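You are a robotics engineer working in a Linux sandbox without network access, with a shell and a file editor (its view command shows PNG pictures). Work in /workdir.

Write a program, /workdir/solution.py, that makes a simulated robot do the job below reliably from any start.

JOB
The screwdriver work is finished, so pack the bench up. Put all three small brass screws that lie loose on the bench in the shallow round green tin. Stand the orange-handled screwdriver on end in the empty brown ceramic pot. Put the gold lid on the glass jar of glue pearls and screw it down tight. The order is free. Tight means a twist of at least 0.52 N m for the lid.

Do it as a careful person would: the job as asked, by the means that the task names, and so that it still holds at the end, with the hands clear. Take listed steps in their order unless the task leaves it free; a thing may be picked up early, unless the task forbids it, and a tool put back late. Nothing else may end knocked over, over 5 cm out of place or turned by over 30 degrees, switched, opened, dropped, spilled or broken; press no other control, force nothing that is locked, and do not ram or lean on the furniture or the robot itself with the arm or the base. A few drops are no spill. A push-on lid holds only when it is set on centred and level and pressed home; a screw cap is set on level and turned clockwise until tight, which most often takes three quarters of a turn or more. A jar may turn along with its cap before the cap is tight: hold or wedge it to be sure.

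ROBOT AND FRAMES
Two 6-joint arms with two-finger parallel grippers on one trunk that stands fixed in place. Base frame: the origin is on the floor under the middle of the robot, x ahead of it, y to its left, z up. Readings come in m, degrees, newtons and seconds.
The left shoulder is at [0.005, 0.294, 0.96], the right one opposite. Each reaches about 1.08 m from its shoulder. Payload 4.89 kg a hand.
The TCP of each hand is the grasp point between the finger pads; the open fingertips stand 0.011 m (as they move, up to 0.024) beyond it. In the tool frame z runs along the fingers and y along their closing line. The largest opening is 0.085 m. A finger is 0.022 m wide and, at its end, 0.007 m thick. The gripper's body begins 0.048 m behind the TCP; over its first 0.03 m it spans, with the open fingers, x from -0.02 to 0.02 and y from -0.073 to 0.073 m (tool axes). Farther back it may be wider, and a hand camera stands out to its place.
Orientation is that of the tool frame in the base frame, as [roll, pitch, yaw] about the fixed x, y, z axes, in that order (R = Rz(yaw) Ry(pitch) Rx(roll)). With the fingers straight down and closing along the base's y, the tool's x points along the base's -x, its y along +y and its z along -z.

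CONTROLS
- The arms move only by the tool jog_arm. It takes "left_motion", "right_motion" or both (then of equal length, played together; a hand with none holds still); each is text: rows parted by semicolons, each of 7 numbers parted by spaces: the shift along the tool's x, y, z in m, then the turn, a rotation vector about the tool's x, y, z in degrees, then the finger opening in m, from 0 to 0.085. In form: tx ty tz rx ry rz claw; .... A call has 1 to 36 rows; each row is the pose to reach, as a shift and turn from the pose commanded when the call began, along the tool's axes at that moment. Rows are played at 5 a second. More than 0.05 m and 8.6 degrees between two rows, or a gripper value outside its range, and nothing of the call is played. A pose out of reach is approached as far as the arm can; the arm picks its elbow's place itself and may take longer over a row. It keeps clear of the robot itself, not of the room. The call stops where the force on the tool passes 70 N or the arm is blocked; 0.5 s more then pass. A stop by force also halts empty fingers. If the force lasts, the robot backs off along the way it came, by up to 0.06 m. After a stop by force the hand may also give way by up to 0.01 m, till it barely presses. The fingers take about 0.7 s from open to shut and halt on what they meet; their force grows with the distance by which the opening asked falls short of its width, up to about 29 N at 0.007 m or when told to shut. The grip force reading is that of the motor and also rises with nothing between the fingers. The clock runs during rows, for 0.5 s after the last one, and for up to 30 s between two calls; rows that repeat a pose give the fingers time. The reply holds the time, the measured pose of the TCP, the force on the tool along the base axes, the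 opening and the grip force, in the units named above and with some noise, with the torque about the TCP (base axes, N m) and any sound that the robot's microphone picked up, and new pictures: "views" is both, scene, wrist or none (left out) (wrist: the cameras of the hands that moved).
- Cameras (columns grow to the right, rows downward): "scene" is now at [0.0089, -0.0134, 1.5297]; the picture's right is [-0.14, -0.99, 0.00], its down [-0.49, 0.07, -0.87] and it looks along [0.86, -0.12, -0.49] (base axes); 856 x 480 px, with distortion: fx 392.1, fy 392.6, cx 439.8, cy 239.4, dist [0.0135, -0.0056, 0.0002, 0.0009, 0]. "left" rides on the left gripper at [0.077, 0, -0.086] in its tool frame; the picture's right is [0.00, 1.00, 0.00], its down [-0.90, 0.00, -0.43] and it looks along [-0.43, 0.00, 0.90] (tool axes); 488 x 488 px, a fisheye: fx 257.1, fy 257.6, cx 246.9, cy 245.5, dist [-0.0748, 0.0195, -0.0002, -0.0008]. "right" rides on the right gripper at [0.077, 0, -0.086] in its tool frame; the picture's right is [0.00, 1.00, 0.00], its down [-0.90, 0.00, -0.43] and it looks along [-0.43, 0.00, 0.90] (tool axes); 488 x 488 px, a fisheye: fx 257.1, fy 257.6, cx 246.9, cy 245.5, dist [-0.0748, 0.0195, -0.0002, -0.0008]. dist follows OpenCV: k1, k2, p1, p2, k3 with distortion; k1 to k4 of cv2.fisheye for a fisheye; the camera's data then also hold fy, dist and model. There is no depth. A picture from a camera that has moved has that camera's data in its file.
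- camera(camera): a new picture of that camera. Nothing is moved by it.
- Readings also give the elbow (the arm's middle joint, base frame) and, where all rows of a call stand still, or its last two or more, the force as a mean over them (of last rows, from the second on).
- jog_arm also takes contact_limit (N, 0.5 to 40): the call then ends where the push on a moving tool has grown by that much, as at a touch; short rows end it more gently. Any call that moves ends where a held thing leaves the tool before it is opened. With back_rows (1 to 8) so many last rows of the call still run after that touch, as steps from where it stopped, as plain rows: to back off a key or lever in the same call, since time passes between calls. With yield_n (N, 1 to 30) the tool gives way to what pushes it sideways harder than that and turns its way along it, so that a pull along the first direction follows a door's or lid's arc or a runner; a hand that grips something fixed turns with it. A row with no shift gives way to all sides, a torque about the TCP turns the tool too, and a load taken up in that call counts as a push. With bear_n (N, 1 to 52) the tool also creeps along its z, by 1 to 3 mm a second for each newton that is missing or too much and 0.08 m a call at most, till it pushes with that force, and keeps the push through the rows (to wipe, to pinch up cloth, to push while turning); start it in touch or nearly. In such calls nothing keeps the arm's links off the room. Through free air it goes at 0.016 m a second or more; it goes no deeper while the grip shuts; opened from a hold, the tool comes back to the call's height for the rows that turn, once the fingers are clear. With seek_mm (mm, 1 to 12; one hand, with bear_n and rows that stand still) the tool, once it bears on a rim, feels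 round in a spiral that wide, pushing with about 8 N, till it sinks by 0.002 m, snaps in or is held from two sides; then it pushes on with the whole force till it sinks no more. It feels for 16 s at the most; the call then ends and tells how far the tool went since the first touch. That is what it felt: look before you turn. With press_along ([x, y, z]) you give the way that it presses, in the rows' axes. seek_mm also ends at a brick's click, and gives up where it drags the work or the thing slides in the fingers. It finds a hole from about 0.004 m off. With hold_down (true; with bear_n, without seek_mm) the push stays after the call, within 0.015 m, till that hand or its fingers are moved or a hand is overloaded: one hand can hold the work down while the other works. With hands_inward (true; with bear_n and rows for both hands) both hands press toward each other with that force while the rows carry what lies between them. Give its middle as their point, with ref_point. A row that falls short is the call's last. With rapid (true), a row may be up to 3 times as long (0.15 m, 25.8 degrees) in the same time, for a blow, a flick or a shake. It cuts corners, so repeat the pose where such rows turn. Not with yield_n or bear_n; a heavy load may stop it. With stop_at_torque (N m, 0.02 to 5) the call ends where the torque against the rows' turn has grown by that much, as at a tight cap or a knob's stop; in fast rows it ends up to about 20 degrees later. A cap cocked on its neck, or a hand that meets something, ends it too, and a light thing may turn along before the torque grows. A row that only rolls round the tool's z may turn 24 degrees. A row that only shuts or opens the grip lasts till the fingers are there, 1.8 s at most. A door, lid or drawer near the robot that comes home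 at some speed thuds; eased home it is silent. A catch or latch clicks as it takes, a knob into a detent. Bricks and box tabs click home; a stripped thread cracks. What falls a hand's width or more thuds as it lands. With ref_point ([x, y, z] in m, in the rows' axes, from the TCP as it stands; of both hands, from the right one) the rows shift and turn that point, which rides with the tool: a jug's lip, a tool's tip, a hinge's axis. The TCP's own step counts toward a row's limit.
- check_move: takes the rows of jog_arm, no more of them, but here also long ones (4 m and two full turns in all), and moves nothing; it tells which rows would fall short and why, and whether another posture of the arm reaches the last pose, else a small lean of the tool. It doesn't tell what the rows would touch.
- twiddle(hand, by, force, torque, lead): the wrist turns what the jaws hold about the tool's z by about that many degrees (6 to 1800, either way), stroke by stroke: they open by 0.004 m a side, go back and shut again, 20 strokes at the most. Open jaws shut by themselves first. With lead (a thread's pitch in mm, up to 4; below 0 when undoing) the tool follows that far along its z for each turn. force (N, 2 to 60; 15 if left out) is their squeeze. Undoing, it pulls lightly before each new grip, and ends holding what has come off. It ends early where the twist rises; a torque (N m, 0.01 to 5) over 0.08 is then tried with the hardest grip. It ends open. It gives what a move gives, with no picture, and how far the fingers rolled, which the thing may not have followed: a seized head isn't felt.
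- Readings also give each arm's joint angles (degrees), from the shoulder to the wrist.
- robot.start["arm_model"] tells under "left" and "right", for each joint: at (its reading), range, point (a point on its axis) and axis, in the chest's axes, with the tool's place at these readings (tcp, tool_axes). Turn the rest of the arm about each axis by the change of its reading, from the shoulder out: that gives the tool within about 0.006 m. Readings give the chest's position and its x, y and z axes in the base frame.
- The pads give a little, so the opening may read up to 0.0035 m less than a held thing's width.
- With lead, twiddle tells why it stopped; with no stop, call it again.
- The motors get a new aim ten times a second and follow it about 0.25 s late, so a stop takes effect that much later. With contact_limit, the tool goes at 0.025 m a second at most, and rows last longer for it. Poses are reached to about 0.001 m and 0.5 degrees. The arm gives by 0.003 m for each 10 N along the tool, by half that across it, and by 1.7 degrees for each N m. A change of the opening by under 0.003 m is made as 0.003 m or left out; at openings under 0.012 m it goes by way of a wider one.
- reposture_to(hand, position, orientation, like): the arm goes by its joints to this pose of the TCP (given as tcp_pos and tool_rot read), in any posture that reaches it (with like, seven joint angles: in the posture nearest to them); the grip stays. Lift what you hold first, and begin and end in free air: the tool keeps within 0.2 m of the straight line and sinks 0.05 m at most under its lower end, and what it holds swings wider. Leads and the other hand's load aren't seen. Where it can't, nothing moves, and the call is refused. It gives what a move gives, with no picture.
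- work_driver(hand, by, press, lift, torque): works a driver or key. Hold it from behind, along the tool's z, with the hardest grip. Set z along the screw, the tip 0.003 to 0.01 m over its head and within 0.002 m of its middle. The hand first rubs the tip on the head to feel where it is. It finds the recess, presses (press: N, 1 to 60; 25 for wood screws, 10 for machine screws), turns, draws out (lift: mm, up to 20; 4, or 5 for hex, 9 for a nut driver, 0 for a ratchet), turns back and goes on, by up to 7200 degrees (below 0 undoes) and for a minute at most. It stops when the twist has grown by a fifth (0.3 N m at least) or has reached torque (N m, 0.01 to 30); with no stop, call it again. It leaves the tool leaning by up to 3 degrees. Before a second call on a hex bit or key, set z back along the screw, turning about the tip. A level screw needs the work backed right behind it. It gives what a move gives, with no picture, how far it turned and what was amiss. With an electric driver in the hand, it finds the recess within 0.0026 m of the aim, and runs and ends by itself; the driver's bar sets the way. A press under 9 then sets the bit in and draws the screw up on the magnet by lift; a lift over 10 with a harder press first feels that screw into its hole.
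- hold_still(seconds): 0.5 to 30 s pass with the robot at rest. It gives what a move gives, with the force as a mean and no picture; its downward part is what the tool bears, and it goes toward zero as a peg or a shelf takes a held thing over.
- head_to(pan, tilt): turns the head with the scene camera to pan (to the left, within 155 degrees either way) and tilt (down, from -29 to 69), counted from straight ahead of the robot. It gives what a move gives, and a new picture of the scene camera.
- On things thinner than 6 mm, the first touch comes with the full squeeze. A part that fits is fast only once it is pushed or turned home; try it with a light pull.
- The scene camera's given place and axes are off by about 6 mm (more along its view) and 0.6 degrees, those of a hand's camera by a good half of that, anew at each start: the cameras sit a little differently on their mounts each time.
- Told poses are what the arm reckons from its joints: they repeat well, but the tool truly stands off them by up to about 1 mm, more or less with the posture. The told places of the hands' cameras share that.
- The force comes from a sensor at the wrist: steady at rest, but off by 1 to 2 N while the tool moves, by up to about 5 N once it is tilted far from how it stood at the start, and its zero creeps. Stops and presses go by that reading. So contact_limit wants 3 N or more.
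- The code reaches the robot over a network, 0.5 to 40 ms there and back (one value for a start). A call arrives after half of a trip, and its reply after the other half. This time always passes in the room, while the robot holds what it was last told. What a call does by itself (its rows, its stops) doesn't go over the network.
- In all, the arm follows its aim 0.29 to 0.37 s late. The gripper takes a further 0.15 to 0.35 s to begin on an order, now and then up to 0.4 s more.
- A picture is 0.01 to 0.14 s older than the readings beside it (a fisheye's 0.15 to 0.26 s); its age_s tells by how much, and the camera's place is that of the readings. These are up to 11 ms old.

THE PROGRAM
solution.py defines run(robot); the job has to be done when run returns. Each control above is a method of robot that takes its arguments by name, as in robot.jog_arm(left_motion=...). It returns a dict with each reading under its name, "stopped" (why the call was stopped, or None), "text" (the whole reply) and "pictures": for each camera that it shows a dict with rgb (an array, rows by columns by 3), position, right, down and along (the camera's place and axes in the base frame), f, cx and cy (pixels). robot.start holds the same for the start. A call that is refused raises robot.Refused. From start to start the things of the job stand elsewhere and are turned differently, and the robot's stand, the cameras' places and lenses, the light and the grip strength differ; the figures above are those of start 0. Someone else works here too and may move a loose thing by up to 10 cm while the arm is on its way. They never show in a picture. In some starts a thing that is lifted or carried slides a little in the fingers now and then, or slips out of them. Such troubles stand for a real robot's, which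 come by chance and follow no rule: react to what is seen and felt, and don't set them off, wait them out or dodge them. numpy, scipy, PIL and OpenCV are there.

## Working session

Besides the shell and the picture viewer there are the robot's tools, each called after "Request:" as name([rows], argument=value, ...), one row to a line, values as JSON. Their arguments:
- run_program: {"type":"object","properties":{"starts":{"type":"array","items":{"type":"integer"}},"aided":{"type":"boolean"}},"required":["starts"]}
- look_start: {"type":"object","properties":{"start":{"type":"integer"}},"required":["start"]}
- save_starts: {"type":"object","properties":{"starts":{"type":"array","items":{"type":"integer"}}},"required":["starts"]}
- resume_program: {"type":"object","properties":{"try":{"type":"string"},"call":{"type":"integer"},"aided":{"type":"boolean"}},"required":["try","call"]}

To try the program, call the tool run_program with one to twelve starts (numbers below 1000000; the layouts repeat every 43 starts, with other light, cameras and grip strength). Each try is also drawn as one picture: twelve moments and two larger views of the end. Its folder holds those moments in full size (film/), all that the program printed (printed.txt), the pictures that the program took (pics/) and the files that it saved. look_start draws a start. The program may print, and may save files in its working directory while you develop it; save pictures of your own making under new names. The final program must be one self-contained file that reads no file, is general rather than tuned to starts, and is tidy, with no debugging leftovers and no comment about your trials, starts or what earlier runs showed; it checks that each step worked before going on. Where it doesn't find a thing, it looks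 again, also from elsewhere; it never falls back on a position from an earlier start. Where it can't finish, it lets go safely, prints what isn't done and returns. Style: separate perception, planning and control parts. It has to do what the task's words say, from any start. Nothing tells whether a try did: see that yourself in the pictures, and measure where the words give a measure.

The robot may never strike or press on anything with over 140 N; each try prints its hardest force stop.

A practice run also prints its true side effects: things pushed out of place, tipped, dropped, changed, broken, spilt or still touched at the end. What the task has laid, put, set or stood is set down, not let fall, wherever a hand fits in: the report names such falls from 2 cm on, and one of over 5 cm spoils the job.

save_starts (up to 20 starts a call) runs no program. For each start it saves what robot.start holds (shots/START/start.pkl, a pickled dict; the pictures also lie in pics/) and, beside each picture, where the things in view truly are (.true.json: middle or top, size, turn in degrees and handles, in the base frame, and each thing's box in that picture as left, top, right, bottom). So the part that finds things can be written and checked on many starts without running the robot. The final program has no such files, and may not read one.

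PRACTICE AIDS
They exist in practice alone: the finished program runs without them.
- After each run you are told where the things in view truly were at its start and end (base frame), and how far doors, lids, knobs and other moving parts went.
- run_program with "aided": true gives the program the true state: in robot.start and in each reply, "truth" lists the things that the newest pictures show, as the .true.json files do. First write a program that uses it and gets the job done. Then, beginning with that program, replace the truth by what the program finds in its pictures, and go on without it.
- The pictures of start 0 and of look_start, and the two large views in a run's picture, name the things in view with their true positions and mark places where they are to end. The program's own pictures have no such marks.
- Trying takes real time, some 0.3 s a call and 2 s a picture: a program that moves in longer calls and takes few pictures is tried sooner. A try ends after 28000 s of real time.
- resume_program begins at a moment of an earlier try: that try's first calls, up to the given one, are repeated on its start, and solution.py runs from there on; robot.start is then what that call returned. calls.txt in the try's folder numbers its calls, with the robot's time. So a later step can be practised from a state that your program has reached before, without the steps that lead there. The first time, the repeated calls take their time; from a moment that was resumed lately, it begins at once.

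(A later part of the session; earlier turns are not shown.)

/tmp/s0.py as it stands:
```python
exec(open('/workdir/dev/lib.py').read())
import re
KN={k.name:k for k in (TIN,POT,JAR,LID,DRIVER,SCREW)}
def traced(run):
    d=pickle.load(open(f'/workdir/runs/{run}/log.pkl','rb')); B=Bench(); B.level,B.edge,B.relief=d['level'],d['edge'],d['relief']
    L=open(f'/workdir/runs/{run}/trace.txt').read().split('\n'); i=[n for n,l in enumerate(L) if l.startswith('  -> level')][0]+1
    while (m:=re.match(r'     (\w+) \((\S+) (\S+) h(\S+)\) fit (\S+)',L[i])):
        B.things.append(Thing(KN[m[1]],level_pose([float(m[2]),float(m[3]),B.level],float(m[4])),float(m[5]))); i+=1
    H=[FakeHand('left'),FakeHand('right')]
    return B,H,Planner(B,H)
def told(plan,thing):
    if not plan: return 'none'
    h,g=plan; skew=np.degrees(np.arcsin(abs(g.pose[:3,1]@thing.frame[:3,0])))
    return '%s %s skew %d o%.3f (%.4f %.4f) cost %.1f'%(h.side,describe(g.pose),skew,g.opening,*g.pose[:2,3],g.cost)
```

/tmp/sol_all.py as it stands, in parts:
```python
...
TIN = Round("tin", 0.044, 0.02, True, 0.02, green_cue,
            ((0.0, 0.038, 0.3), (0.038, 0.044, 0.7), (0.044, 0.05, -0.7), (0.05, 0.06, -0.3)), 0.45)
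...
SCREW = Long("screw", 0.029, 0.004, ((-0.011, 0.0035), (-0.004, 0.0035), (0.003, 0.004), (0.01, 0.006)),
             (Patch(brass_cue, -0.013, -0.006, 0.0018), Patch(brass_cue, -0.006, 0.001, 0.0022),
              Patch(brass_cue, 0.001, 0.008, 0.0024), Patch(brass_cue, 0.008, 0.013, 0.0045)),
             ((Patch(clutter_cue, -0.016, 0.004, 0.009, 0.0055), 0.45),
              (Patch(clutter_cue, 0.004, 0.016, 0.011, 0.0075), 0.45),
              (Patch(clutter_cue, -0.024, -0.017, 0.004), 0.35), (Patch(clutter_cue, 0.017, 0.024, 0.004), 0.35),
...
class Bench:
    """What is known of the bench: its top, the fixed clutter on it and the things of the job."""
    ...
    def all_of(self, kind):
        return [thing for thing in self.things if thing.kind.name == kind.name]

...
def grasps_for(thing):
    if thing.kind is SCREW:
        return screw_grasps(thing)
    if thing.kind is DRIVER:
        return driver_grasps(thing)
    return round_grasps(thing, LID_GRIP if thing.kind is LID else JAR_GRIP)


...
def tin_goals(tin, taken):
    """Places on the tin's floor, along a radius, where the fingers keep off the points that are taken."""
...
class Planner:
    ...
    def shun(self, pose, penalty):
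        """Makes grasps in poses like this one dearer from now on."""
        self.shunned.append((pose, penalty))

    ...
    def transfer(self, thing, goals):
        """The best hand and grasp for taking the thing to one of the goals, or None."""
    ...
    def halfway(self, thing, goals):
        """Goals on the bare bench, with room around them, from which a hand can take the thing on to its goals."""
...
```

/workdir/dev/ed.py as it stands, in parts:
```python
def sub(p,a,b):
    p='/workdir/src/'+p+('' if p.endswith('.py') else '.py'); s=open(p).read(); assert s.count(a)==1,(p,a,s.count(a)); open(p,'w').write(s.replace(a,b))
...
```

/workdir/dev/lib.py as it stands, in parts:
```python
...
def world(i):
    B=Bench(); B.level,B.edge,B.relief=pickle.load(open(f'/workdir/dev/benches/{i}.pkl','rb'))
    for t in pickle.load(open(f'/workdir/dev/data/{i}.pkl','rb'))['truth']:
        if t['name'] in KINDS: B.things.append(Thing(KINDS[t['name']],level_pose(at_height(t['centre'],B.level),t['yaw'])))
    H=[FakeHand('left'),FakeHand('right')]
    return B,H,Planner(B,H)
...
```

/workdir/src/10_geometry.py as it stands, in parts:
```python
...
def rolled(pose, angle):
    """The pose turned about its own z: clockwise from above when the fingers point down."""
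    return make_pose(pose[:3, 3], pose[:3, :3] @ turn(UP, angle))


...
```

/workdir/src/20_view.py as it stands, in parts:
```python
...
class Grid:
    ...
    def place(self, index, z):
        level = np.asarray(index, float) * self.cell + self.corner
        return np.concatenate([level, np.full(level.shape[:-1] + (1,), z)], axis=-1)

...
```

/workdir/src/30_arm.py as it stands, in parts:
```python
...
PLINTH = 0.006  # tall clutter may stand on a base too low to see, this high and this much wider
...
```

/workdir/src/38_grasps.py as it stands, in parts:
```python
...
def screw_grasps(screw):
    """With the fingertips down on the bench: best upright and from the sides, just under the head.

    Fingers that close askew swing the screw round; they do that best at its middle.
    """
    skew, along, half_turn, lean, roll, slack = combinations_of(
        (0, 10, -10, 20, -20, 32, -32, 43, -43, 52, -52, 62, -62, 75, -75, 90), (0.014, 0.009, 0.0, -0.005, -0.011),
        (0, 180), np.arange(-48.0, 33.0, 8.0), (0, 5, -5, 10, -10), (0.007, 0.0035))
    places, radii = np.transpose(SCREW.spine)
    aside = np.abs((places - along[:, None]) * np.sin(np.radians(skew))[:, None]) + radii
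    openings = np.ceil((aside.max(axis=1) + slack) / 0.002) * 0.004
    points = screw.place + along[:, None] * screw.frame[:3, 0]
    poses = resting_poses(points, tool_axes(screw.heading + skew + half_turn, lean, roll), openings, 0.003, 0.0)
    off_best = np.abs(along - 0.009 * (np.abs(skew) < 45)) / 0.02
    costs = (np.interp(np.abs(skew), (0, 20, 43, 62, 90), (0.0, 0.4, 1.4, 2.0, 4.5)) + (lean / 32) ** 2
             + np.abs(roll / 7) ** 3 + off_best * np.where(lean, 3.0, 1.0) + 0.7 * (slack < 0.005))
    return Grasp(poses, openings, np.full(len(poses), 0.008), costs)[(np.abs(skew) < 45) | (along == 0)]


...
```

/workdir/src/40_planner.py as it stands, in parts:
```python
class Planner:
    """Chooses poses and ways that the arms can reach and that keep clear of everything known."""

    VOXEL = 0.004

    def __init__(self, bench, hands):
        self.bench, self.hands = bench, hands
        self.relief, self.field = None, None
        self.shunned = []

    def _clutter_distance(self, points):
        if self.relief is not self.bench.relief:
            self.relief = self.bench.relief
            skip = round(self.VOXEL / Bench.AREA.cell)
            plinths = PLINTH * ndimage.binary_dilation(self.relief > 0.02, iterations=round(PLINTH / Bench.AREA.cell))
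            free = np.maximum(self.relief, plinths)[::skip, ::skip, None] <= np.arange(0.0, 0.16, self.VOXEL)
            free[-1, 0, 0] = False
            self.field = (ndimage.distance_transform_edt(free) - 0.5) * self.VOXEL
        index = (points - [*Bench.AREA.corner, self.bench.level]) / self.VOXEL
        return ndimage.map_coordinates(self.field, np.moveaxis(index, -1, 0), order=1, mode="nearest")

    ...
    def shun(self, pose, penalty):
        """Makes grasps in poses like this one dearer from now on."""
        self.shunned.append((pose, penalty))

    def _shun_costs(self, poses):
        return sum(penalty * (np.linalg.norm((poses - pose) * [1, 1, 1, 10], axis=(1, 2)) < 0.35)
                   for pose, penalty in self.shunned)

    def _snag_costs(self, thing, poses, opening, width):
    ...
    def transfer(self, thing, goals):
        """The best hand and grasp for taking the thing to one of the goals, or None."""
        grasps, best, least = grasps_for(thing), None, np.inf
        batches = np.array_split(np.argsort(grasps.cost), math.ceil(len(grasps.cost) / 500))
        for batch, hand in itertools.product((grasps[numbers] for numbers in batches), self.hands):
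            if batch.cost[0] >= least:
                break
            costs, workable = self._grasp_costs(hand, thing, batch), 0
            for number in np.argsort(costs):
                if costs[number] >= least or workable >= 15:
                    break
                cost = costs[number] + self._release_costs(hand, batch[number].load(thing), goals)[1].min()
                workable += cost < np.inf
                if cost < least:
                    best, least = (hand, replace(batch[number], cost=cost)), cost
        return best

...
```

View /workdir/dev/v.png

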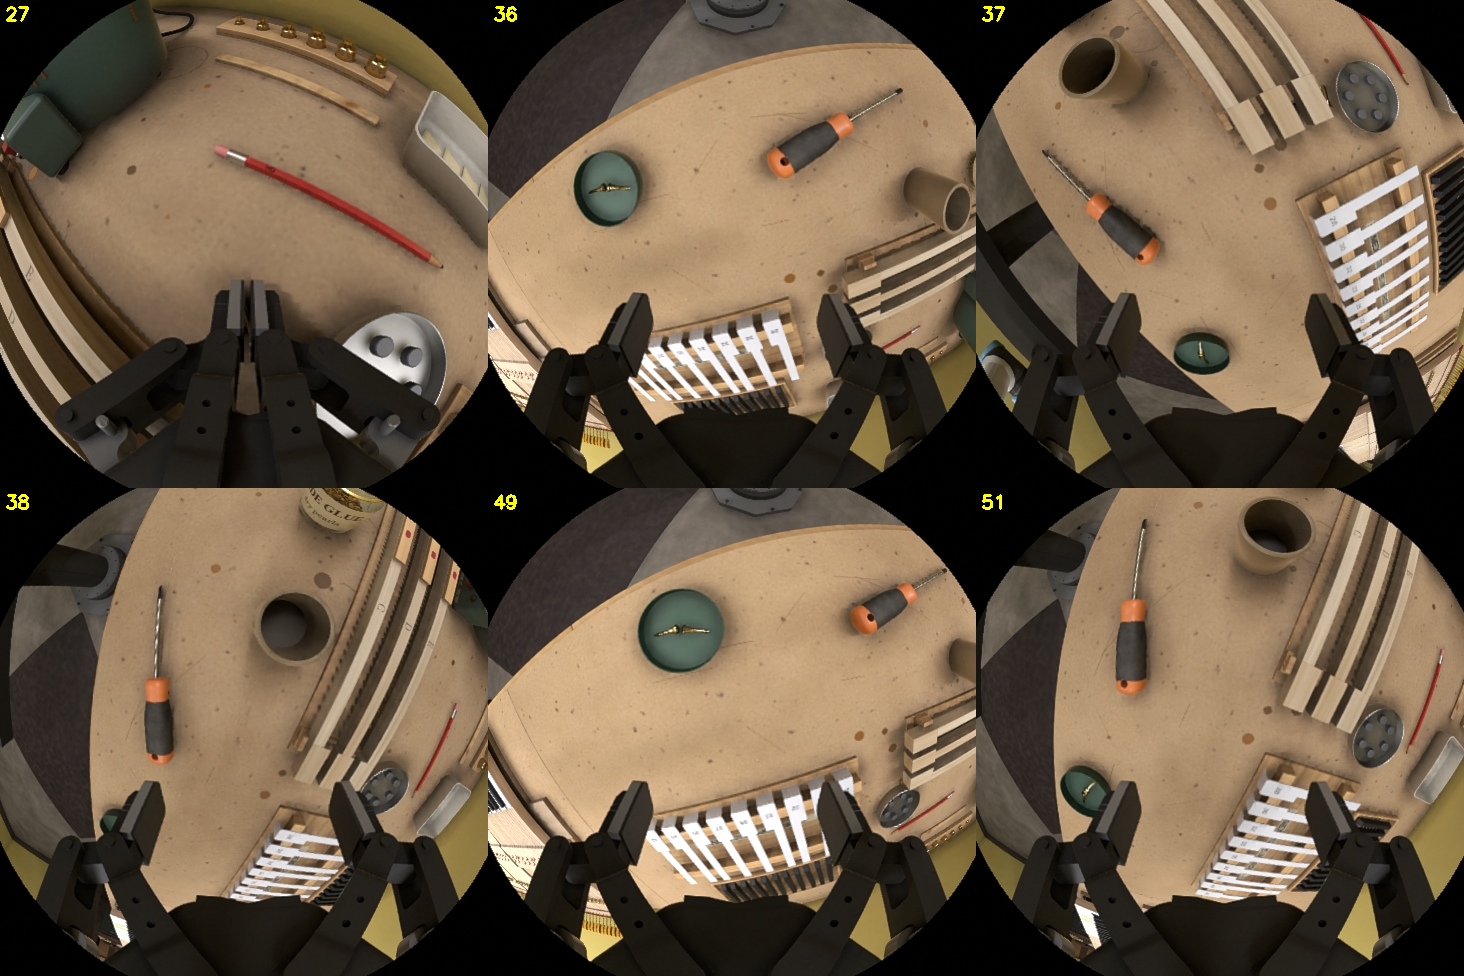

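```bash
cd /workdir && cp -r src /tmp/src_040 && cat > /tmp/e43.py <<'EOF'
exec(open('/workdir/dev/ed.py').read())
sub('38_grasps','''    Fingers that close askew swing the screw round; they do that best at its middle. In a rolled hand
    the upper finger may pass over it.
''','''    Fingers that close askew swing the screw round, best at its middle; far askew, they may shoot it away.
    In a rolled hand the upper finger may pass over it.
''')
sub('38_grasps','''    costs = (np.interp(np.abs(skew), (0, 20, 43, 62, 90), (0.0, 0.4, 1.4, 2.0, 4.5)) + (lean / 32) ** 2
''','''    costs = (np.interp(np.abs(skew), (0, 20, 43, 52, 75, 90), (0.0, 0.4, 1.4, 3.5, 14.0, 10.0)) + (lean / 32) ** 2
''')
sub('40_planner','''        """Makes grasps in poses like this one dearer from now on."""
        self.shunned.append((pose, penalty))
''','''        """Makes grasps in poses like this one, or like it with the fingers swapped, dearer from now on."""
        self.shunned.append((pose, penalty))
''')
sub('40_planner','''        return sum(penalty * (np.linalg.norm((poses - pose) * [1, 1, 1, 10], axis=(1, 2)) < 0.35)
                   for pose, penalty in self.shunned)
''','''        return sum(penalty * (np.linalg.norm((poses - rolled(pose, angle)) * [1, 1, 1, 10], axis=(1, 2)) < 0.35)
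                   for pose, penalty in self.shunned for angle in (0.0, 180.0))
''')
sub('40_planner','''grasps_for(thing), None, np.inf''','''grasps_for(thing), None, self.HOPELESS''')
sub('40_planner','''    VOXEL = 0.004
''','''    VOXEL = 0.004
    HOPELESS = 50.0  # the cost from which a grasp is not worth a try
''')
sub('40_planner','''            skip = round(self.VOXEL / Bench.AREA.cell)
            plinths = PLINTH * ndimage.binary_dilation(self.relief > 0.02, iterations=round(PLINTH / Bench.AREA.cell))
''','''            skip, skirt = round(self.VOXEL / Bench.AREA.cell), round(PLINTH / Bench.AREA.cell)
            plinths = PLINTH * ndimage.binary_dilation(self.relief > 0.02, iterations=skirt)
''')
sub('60_worker','@ thing.frame[:3, 0]) > 0.5','@ thing.frame[:3, 0]) > 0.6')
EOF
python3 /tmp/e43.py; grep -n "def rolled" -A4 src/10_geometry.py; awk 'length>120' src/*.py
cat > /tmp/s4.py <<'EOF'
exec(open('/tmp/s0.py').read())
for a in sys.argv[1:]:
    B,H,P=traced(a) if '_' in a else world(int(a)); tin=B.all_of(TIN)[0]; G=tin_goals(tin,np.zeros((0,3)))
    for s in B.all_of(SCREW):
        if s.doubtful: continue
        t=time.process_time(); d=P.transfer(s,G)
        if d and d[1].cost<2: continue
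        print(a,s.place[:2].round(3),round(s.heading),told(d,s),'%.0fs'%(time.process_time()-t),flush=True)
        if not d: print('     two steps',told(P.transfer(s,P.halfway(s,G)),s))
        if d and s.place[0]>1.0:
            for n in range(3):
                P.shun(d[1].pose,7.0); P.shun(d[1].pose,1.0); d=P.transfer(s,G); print('     then',told(d,s),flush=True)
                if not d: break
            P.shunned=[]
EOF
export OMP_NUM_THREADS=1; (timeout 550 python3 /tmp/s4.py 040_start38 040_start81 040_start124 040_start120 040_start37 0 1 2 3 4 5 7 8 10 11 12 14 > /tmp/o1.txt 2>&1 & timeout 550 python3 /tmp/s4.py 040_start167 040_start210 040_start253 039_start120 040_start206 040_start80 040_start166 15 16 17 18 20 21 22 23 25 27 28 29 > /tmp/o2.txt 2>&1; wait); cat /tmp/o1.txt /tmp/o2.txt
```

```text
87:def rolled(pose, angle):
88-    """The pose turned about its own z: clockwise from above when the fingers point down."""
89-    return make_pose(pose[:3, 3], pose[:3, :3] @ turn(UP, angle))
90-
91-
040_start38 [ 1.038 -0.118] -113 right h-156 l-32 r-5 skew 40 o0.052 (1.0320 -0.1289) cost 6.3 4s
     then right h-145 l-40 r-5 skew 28 o0.036 (1.0355 -0.1182) cost 11.7
     then right h-123 l-40 r5 skew 13 o0.028 (1.0371 -0.1120) cost 15.7
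     then right h-156 l-40 r5 skew 46 o0.048 (1.0354 -0.1084) cost 16.4
040_start81 [ 1.039 -0.114] -113 right h24 l32 r5 skew 40 o0.052 (1.0330 -0.1254) cost 6.4 4s
     then right h-145 l-40 r-5 skew 28 o0.044 (1.0365 -0.1147) cost 12.1
     then right h-123 l-40 r5 skew 13 o0.028 (1.0381 -0.1085) cost 17.5
     then right h47 l32 r-10 skew 25 o0.028 (1.0340 -0.1140) cost 17.8
040_start124 [ 1.038 -0.114] -111 right h-154 l-32 r5 skew 45 o0.040 (1.0345 -0.1139) cost 8.5 5s
     then right h-143 l-40 r0 skew 32 o0.032 (1.0331 -0.1181) cost 13.4
     then right h-154 l-32 r5 skew 45 o0.040 (1.0345 -0.1139) cost 21.6
     then right h-121 l-40 r5 skew 13 o0.024 (1.0303 -0.1272) cost 22.1
040_start120 [ 0.816 -0.024] 90 right h90 l8 r-5 skew 0 o0.020 (0.8137 -0.0139) cost 5.4 9s
040_start37 [0.78  0.116] -137 right h86 l0 r-5 skew 42 o0.052 (0.7716 0.1105) cost 3.6 5s
5 [ 0.944 -0.264] 74 right h84 l0 r-5 skew 9 o0.036 (0.9391 -0.2744) cost 2.5 1s
12 [ 0.794 -0.035] -63 right h137 l-24 r-5 skew 21 o0.036 (0.7966 -0.0441) cost 2.0 3s
040_start167 [ 1.04  -0.115] -111 right h26 l32 r0 skew 43 o0.044 (1.0335 -0.1250) cost 7.0 5s
     then right h-143 l-40 r-5 skew 28 o0.032 (1.0358 -0.1205) cost 10.9
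     then right h49 l32 r-10 skew 25 o0.028 (1.0350 -0.1152) cost 17.1
     then right h-121 l-40 r5 skew 13 o0.032 (1.0368 -0.1151) cost 18.4
040_start210 [ 1.039 -0.114] -114 right h-157 l-32 r0 skew 42 o0.052 (1.0320 -0.1236) cost 6.6 5s
     then right h-146 l-40 r-5 skew 28 o0.032 (1.0345 -0.1193) cost 11.3
     then right h46 l32 r-10 skew 25 o0.028 (1.0340 -0.1139) cost 17.3
     then right h-124 l-40 r0 skew 10 o0.024 (1.0316 -0.1278) cost 17.4
040_start253 [ 1.04  -0.114] -111 right h26 l32 r-5 skew 45 o0.044 (1.0323 -0.1223) cost 7.1 6s
     then right h-143 l-40 r-5 skew 28 o0.032 (1.0353 -0.1195) cost 11.2
     then right h49 l32 r-10 skew 25 o0.028 (1.0345 -0.1142) cost 17.5
     then right h-121 l-40 r5 skew 13 o0.032 (1.0363 -0.1141) cost 18.3
039_start120 [ 0.815 -0.023] 92 right h92 l-8 r-5 skew 0 o0.020 (0.8129 -0.0147) cost 5.1 8s
040_start206 [ 0.814 -0.023] 90 right h100 l-8 r-5 skew 10 o0.028 (0.8128 -0.0149) cost 3.7 5s
040_start80 [0.781 0.114] -139 right h84 l0 r-5 skew 42 o0.052 (0.7724 0.1083) cost 3.6 6s
040_start166 [0.78  0.116] -141 right h82 l0 r-5 skew 42 o0.052 (0.7712 0.1101) cost 3.5 5s
17 [0.888 0.078] 174 right h154 l-40 r0 skew 20 o0.036 (0.8730 0.0819) cost 2.3 3s
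21 [ 0.901 -0.219] 3 right h46 l0 r0 skew 42 o0.056 (0.8900 -0.2196) cost 2.7 2s
28 [ 1.03 -0.04] 71 right h-152 l-40 r0 skew 43 o0.036 (1.0241 -0.0432) cost 19.8 5s
     then right h176 l-40 r-5 skew 71 o0.040 (1.0232 -0.0414) cost 25.0
     then right h-152 l-40 r0 skew 43 o0.036 (1.0241 -0.0432) cost 35.0
     then right h176 l-40 r-5 skew 71 o0.040 (1.0232 -0.0414) cost 36.4
```

```bash
cd /workdir && cat build.sh && ./build.sh && wc -l solution.py && python3 -m pyflakes solution.py; awk 'length>120' solution.py | head; grep -n -i -E "trial|start [0-9]|run 0|debug|TODO|truth|open\(|pickle|imwrite|earlier" solution.py | head -30; diff -rq src /tmp/src_040
```

```text
#!/bin/bash
cd /workdir; cat src/*.py > solution.py
if [ "$1" = dev ]; then cat dev/trace.py >> solution.py; fi
python3 -m pyflakes solution.py 2>/dev/null; python3 -c "import ast;ast.parse(open('/workdir/solution.py').read())"; wc -l solution.py
2113 solution.py
2113 solution.py
Files src/38_grasps.py and /tmp/src_040/38_grasps.py differ
Files src/40_planner.py and /tmp/src_040/40_planner.py differ
Files src/60_worker.py and /tmp/src_040/60_worker.py differ
python3.13: No module named pyflakes
```

```bash
cd /workdir && diff -u /tmp/src_038/40_planner.py src/40_planner.py; diff -u /tmp/src_038/38_grasps.py src/38_grasps.py; cat /tmp/s4.py; cat /tmp/s0.py
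```

```text
--- /tmp/src_038/40_planner.py	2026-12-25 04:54:40.676237883 +0000
+++ src/40_planner.py	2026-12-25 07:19:52.805734509 +0000
@@ -4,6 +4,7 @@
     """Chooses poses and ways that the arms can reach and that keep clear of everything known."""
 
     VOXEL = 0.004
+    HOPELESS = 50.0  # the cost from which a grasp is not worth a try
 
     def __init__(self, bench, hands):
         self.bench, self.hands = bench, hands
@@ -13,8 +14,9 @@
     def _clutter_distance(self, points):
         if self.relief is not self.bench.relief:
             self.relief = self.bench.relief
-            skip = round(self.VOXEL / Bench.AREA.cell)
-            free = self.relief[::skip, ::skip, None] <= np.arange(0.0, 0.16, self.VOXEL)
+            skip, skirt = round(self.VOXEL / Bench.AREA.cell), round(PLINTH / Bench.AREA.cell)
+            plinths = PLINTH * ndimage.binary_dilation(self.relief > 0.02, iterations=skirt)
+            free = np.maximum(self.relief, plinths)[::skip, ::skip, None] <= np.arange(0.0, 0.16, self.VOXEL)
             free[-1, 0, 0] = False
             self.field = (ndimage.distance_transform_edt(free) - 0.5) * self.VOXEL
         index = (points - [*Bench.AREA.corner, self.bench.level]) / self.VOXEL
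@@ -68,9 +70,13 @@
     def _travel(hand, poses):
         return np.nan_to_num(np.abs(hand.arm.solve(poses) - hand.joints).max(axis=-1)) / 250
 
-    def shun(self, grasp, penalty):
-        """Makes grasps like this one dearer from now on."""
-        self.shunned.append((grasp.pose, penalty))
+    def shun(self, pose, penalty):
+        """Makes grasps in poses like this one, or like it with the fingers swapped, dearer from now on."""
+        self.shunned.append((pose, penalty))
+
+    def _shun_costs(self, poses):
+        return sum(penalty * (np.linalg.norm((poses - rolled(pose, angle)) * [1, 1, 1, 10], axis=(1, 2)) < 0.35)
+                   for pose, penalty in self.shunned for angle in (0.0, 180.0))
 
     def _snag_costs(self, thing, poses, opening, width):
         """What it costs that the closing fingers may catch hold of something else."""
@@ -80,15 +86,17 @@
         return (np.minimum(gaps.min(axis=1), 0) / 0.0015) ** 2
 
     def _grasp_costs(self, hand, thing, grasps):
-        costs = grasps.cost + self._travel(hand, backed(grasps.pose, HOVER))
-        by_feel = dict(margin=0.01, overlap=np.array([0.012, 0.012, 0.0])) if thing.kind is SCREW else {}
+        """What each grasp costs this hand. A screw may be felt for in a tight spot; failures make room dearer."""
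+        costs = grasps.cost + self._travel(hand, backed(grasps.pose, HOVER)) + self._shun_costs(grasps.pose)
+        failures = sum(apart(pose[:3, 3], thing.place) < 0.04 for pose, _ in self.shunned)
+        by_feel = {}
+        if thing.kind is SCREW:
+            by_feel = dict(margin=min(0.01 + 0.002 * failures, 0.018), overlap=np.array([0.012, 0.012, 0.0]))
         for opening in np.unique(grasps.opening):
             poses = grasps.pose[grasps.opening == opening]
             stages = [poses, backed(poses, HOVER / 2), backed(poses, HOVER)]
             costs[grasps.opening == opening] += (self.strain(hand, stages, opening, but=(thing,), **by_feel)
                                                  + self._snag_costs(thing, poses, opening, grasps.width[0]))
-        for pose, penalty in self.shunned:
-            costs += penalty * (np.linalg.norm((grasps.pose - pose) * [1, 1, 1, 10], axis=(1, 2)) < 0.35)
         return costs
 
     def _release_costs(self, hand, load, goals):
@@ -102,7 +110,7 @@
 
     def transfer(self, thing, goals):
         """The best hand and grasp for taking the thing to one of the goals, or None."""
-        grasps, best, least = grasps_for(thing), None, np.inf
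+        grasps, best, least = grasps_for(thing), None, self.HOPELESS
         batches = np.array_split(np.argsort(grasps.cost), math.ceil(len(grasps.cost) / 500))
         for batch, hand in itertools.product((grasps[numbers] for numbers in batches), self.hands):
             if batch.cost[0] >= least:
@@ -163,10 +171,11 @@
         headings = np.arange(0.0, 360.0, 10.0)
         caps = make_pose(jar.place + (LID_SEAT + LID_GRIP - 0.004) * UP, tool_axes(headings))
         holds = backed(make_pose(jar.place + JAR_HOLD * UP, tool_axes(headings, -80.0)), 0.005)
+        approach = [backed(holds, distance) for distance in np.linspace(0.0, HOLD_HOVER, 7)]
         but, options = (jar, *but), []
         for holder, turner in itertools.permutations(self.hands):
-            hold_costs = self.strain(holder, [holds, backed(holds, HOLD_HOVER / 2), backed(holds, HOLD_HOVER)], OPEN,
-                                     wrist=-1, but=but, other_body=self.body(turner, PARKED, OPEN))
+            hold_costs = self._shun_costs(holds) + self.strain(
+                holder, approach, OPEN, wrist=-1, margin=0.017, but=but, other_body=self.body(turner, PARKED, OPEN))
             for hold, hold_cost in zip(holds[np.isfinite(hold_costs)], hold_costs[np.isfinite(hold_costs)]):
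                 holding = self.body(holder, holder.arm.solve(hold, -1), 2 * JAR.radius)
                 cap_costs = self.strain(turner, [caps, backed(caps, HOVER)], REGRIP_OPENING,
@@ -253,7 +262,7 @@
             return room, np.minimum(0.02, np.minimum(start_room + 0.12 * from_start, goal_room + 0.12 * from_goal))
 
         best, least = None, np.inf
-        for cost, poses in self._ways(hand, start, goal, ends, rooms):
+        for cost, poses in itertools.chain(self._ways(hand, start, goal, ends, rooms), self._detours(hand, goal, ends)):
             if cost >= least:
                 break
             steady = np.abs(np.diff(np.vstack([ends[0], hand.arm.solve(poses, hand.wrist)]), axis=0)).max() < 30
@@ -310,3 +319,18 @@
             across[0, :3, :3], across[-1, :3, :3] = start[:3, :3], goal[:3, :3]
             rise, descent = straight(start, across[0], step), straight(across[-1], goal, step)
             yield cost, np.concatenate([rise, across[1:], descent])
+
+    @staticmethod
+    def _detours(hand, goal, ends):
+        """Yields ways out of tight corners: back along the fingers, then raised, folded and swung by the joints."""
+        back, rise, fold, swing = combinations_of(
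+            (0.0, HOVER / 2, HOVER), (0.0, 2.5, 5.0, 9.0, 15.0, 24.0), (0.0, 12.0, 30.0), (0.0, 7.0, -7.0))
+        costs = 2.0 + back + (rise + (fold + np.abs(swing)) / 3) / 20
+        for n in np.argsort(costs):
+            out = hand.arm.solve(backed(hand.pose, back[n]), hand.wrist)
+            offset = np.array([swing[n], -rise[n] - fold[n] / 2, fold[n], fold[n] / 2 - rise[n], 0.0, 0.0])
+            corners = (ends[0], out, out + offset, ends[1] + offset, ends[1])
+            if np.isfinite(out).all():
+                legs = [np.linspace(a, b, 2 + int(np.max(np.abs(b - a) / JOINT_STEPS)))[1:]
+                        for a, b in zip(corners, corners[1:])]
+                yield costs[n], np.concatenate([hand.arm.poses(np.vstack(legs)[:-1]), goal[None]])
--- /tmp/src_038/38_grasps.py	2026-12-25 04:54:40.676263830 +0000
+++ src/38_grasps.py	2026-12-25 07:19:52.803579401 +0000
@@ -34,34 +34,40 @@
         return Load(thing, np.linalg.inv(self.pose) @ thing.frame, self.width, self.pose)
 
 
-def resting_poses(points, axes, openings, pinch_depth, gap):
-    """Poses that pinch over the points, with the lowest corner of a finger `gap` above them."""
-    tips = np.array([fingertip(opening) for opening in openings])
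-    slope_x, slope_y, slope_z = np.moveaxis(axes[:, 2], -1, 0)
-    pinch = np.column_stack([-0.009 * np.clip(slope_x / 0.35, -1, 1), np.zeros(len(tips)), tips - pinch_depth])
-    poses = pose_holding(points, axes, pinch)
-    lowest = slope_z * tips - 0.011 * np.abs(slope_x) - (openings / 2 + 0.007) * np.abs(slope_y)
-    poses[:, 2, 3] = points[..., 2] + gap - lowest
+def finger_depth(axes, opening):
+    """How far the lowest corner of a finger lies under the TCP."""
+    slope_x, slope_y, slope_z = np.moveaxis(axes[..., 2, :], -1, 0)
+    return 0.011 * np.abs(slope_x) + (opening / 2 + 0.007) * np.abs(slope_y) - slope_z * fingertip(opening)
+
+
+def resting_poses(points, axes, openings):
+    """Poses in which the open fingers rest on the bench and, as they shut, pinch over the points."""
+    low_corner = -0.009 * np.clip(axes[:, 2, 0] / 0.35, -1, 1)
+    poses = pose_holding(points, axes, np.outer(low_corner, [1.0, 0.0, 0.0]) + [0.0, 0.0, fingertip(SHUT) - 0.003])
+    poses[:, 2, 3] = points[:, 2] + finger_depth(axes, openings)
     return poses
 
 
 def screw_grasps(screw):
     """With the fingertips down on the bench: best upright and from the sides, just under the head.
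 
-    Fingers that close askew swing the screw round; they do that best at its middle.
+    Fingers that close askew swing the screw round, best at its middle; far askew, they may shoot it away.
+    In a rolled hand the upper finger may pass over it.
     """
     skew, along, half_turn, lean, roll, slack = combinations_of(
         (0, 10, -10, 20, -20, 32, -32, 43, -43, 52, -52, 62, -62, 75, -75, 90), (0.014, 0.009, 0.0, -0.005, -0.011),
         (0, 180), np.arange(-48.0, 33.0, 8.0), (0, 5, -5, 10, -10), (0.007, 0.0035))
     places, radii = np.transpose(SCREW.spine)
-    aside = np.abs((places - along[:, None]) * np.sin(np.radians(skew))[:, None]) + radii
-    openings = np.ceil((aside.max(axis=1) + slack) / 0.002) * 0.004
+    aside = np.max(np.abs((places - along[:, None]) * np.sin(np.radians(skew))[:, None]) + radii, axis=1)
+    openings = np.ceil((aside + slack) / 0.002) * 0.004
+    upper_finger = (2 * aside + 0.007) * np.sin(np.radians(np.abs(roll)))
     points = screw.place + along[:, None] * screw.frame[:3, 0]
-    poses = resting_poses(points, tool_axes(screw.heading + skew + half_turn, lean, roll), openings, 0.003, 0.0)
+    poses = resting_poses(points, tool_axes(screw.heading + skew + half_turn, lean, roll), openings)
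     off_best = np.abs(along - 0.009 * (np.abs(skew) < 45)) / 0.02
-    costs = (np.interp(np.abs(skew), (0, 20, 43, 62, 90), (0.0, 0.4, 1.4, 2.0, 4.5)) + (lean / 32) ** 2
-             + np.abs(roll / 7) ** 3 + off_best * np.where(lean, 3.0, 1.0) + 0.7 * (slack < 0.005))
-    return Grasp(poses, openings, np.full(len(poses), 0.008), costs)[(np.abs(skew) < 45) | (along == 0)]
+    costs = (np.interp(np.abs(skew), (0, 20, 43, 52, 75, 90), (0.0, 0.4, 1.4, 3.5, 14.0, 10.0)) + (lean / 32) ** 2
+             + np.abs(roll / 7) ** 3 + (np.maximum(upper_finger - 0.0035, 0.0) / 0.001) ** 2
+             + off_best * np.where(lean, 3.0, 1.0) + 0.7 * (slack < 0.005))
+    return Grasp(poses, openings, np.full(len(poses), SCREW_HOLD), costs)[(np.abs(skew) < 45) | (along == 0)]
 
 
 def driver_grasps(driver):
@@ -71,7 +77,7 @@
     axes = about_axis @ tool_axes(driver.heading, -lean)
     collar = driver.place + COLLAR * driver.frame[:3, 0]
     poses = pose_holding(collar + DRIVER.axis_height * UP, axes, [0.0, 0.0, 0.012])
-    above_bench = resting_poses(collar, axes, np.minimum(opening, 0.03), 0.0, 0.002)[:, 2, 3]
+    above_bench = collar[2] + finger_depth(axes, 0.03) + 0.002
     poses = backed(poses, np.maximum((above_bench - poses[:, 2, 3]) / -axes[:, 2, 2], 0.0)[:, None])
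     costs = np.minimum(((lean - 27) / 12) ** 2, 3.0 - lean / 30) + (roll / 12) ** 2 + 0.5 * (opening < 0.05)
     return Grasp(poses, opening, np.full(len(poses), 0.028), costs)
exec(open('/tmp/s0.py').read())
for a in sys.argv[1:]:
    B,H,P=traced(a) if '_' in a else world(int(a)); tin=B.all_of(TIN)[0]; G=tin_goals(tin,np.zeros((0,3)))
    for s in B.all_of(SCREW):
        if s.doubtful: continue
        t=time.process_time(); d=P.transfer(s,G)
        if d and d[1].cost<2: continue
        print(a,s.place[:2].round(3),round(s.heading),told(d,s),'%.0fs'%(time.process_time()-t),flush=True)
        if not d: print('     two steps',told(P.transfer(s,P.halfway(s,G)),s))
        if d and s.place[0]>1.0:
            for n in range(3):
                P.shun(d[1].pose,7.0); P.shun(d[1].pose,1.0); d=P.transfer(s,G); print('     then',told(d,s),flush=True)
                if not d: break
            P.shunned=[]
exec(open('/workdir/dev/lib.py').read())
import re
KN={k.name:k for k in (TIN,POT,JAR,LID,DRIVER,SCREW)}
def traced(run):
    d=pickle.load(open(f'/workdir/runs/{run}/log.pkl','rb')); B=Bench(); B.level,B.edge,B.relief=d['level'],d['edge'],d['relief']
    L=open(f'/workdir/runs/{run}/trace.txt').read().split('\n'); i=[n for n,l in enumerate(L) if l.startswith('  -> level')][0]+1
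    while (m:=re.match(r'     (\w+) \((\S+) (\S+) h(\S+)\) fit (\S+)',L[i])):
        B.things.append(Thing(KN[m[1]],level_pose([float(m[2]),float(m[3]),B.level],float(m[4])),float(m[5]))); i+=1
    H=[FakeHand('left'),FakeHand('right')]
    return B,H,Planner(B,H)
def told(plan,thing):
    if not plan: return 'none'
    h,g=plan; skew=np.degrees(np.arcsin(abs(g.pose[:3,1]@thing.frame[:3,0])))
    return '%s %s skew %d o%.3f (%.4f %.4f) cost %.1f'%(h.side,describe(g.pose),skew,g.opening,*g.pose[:2,3],g.cost)
```

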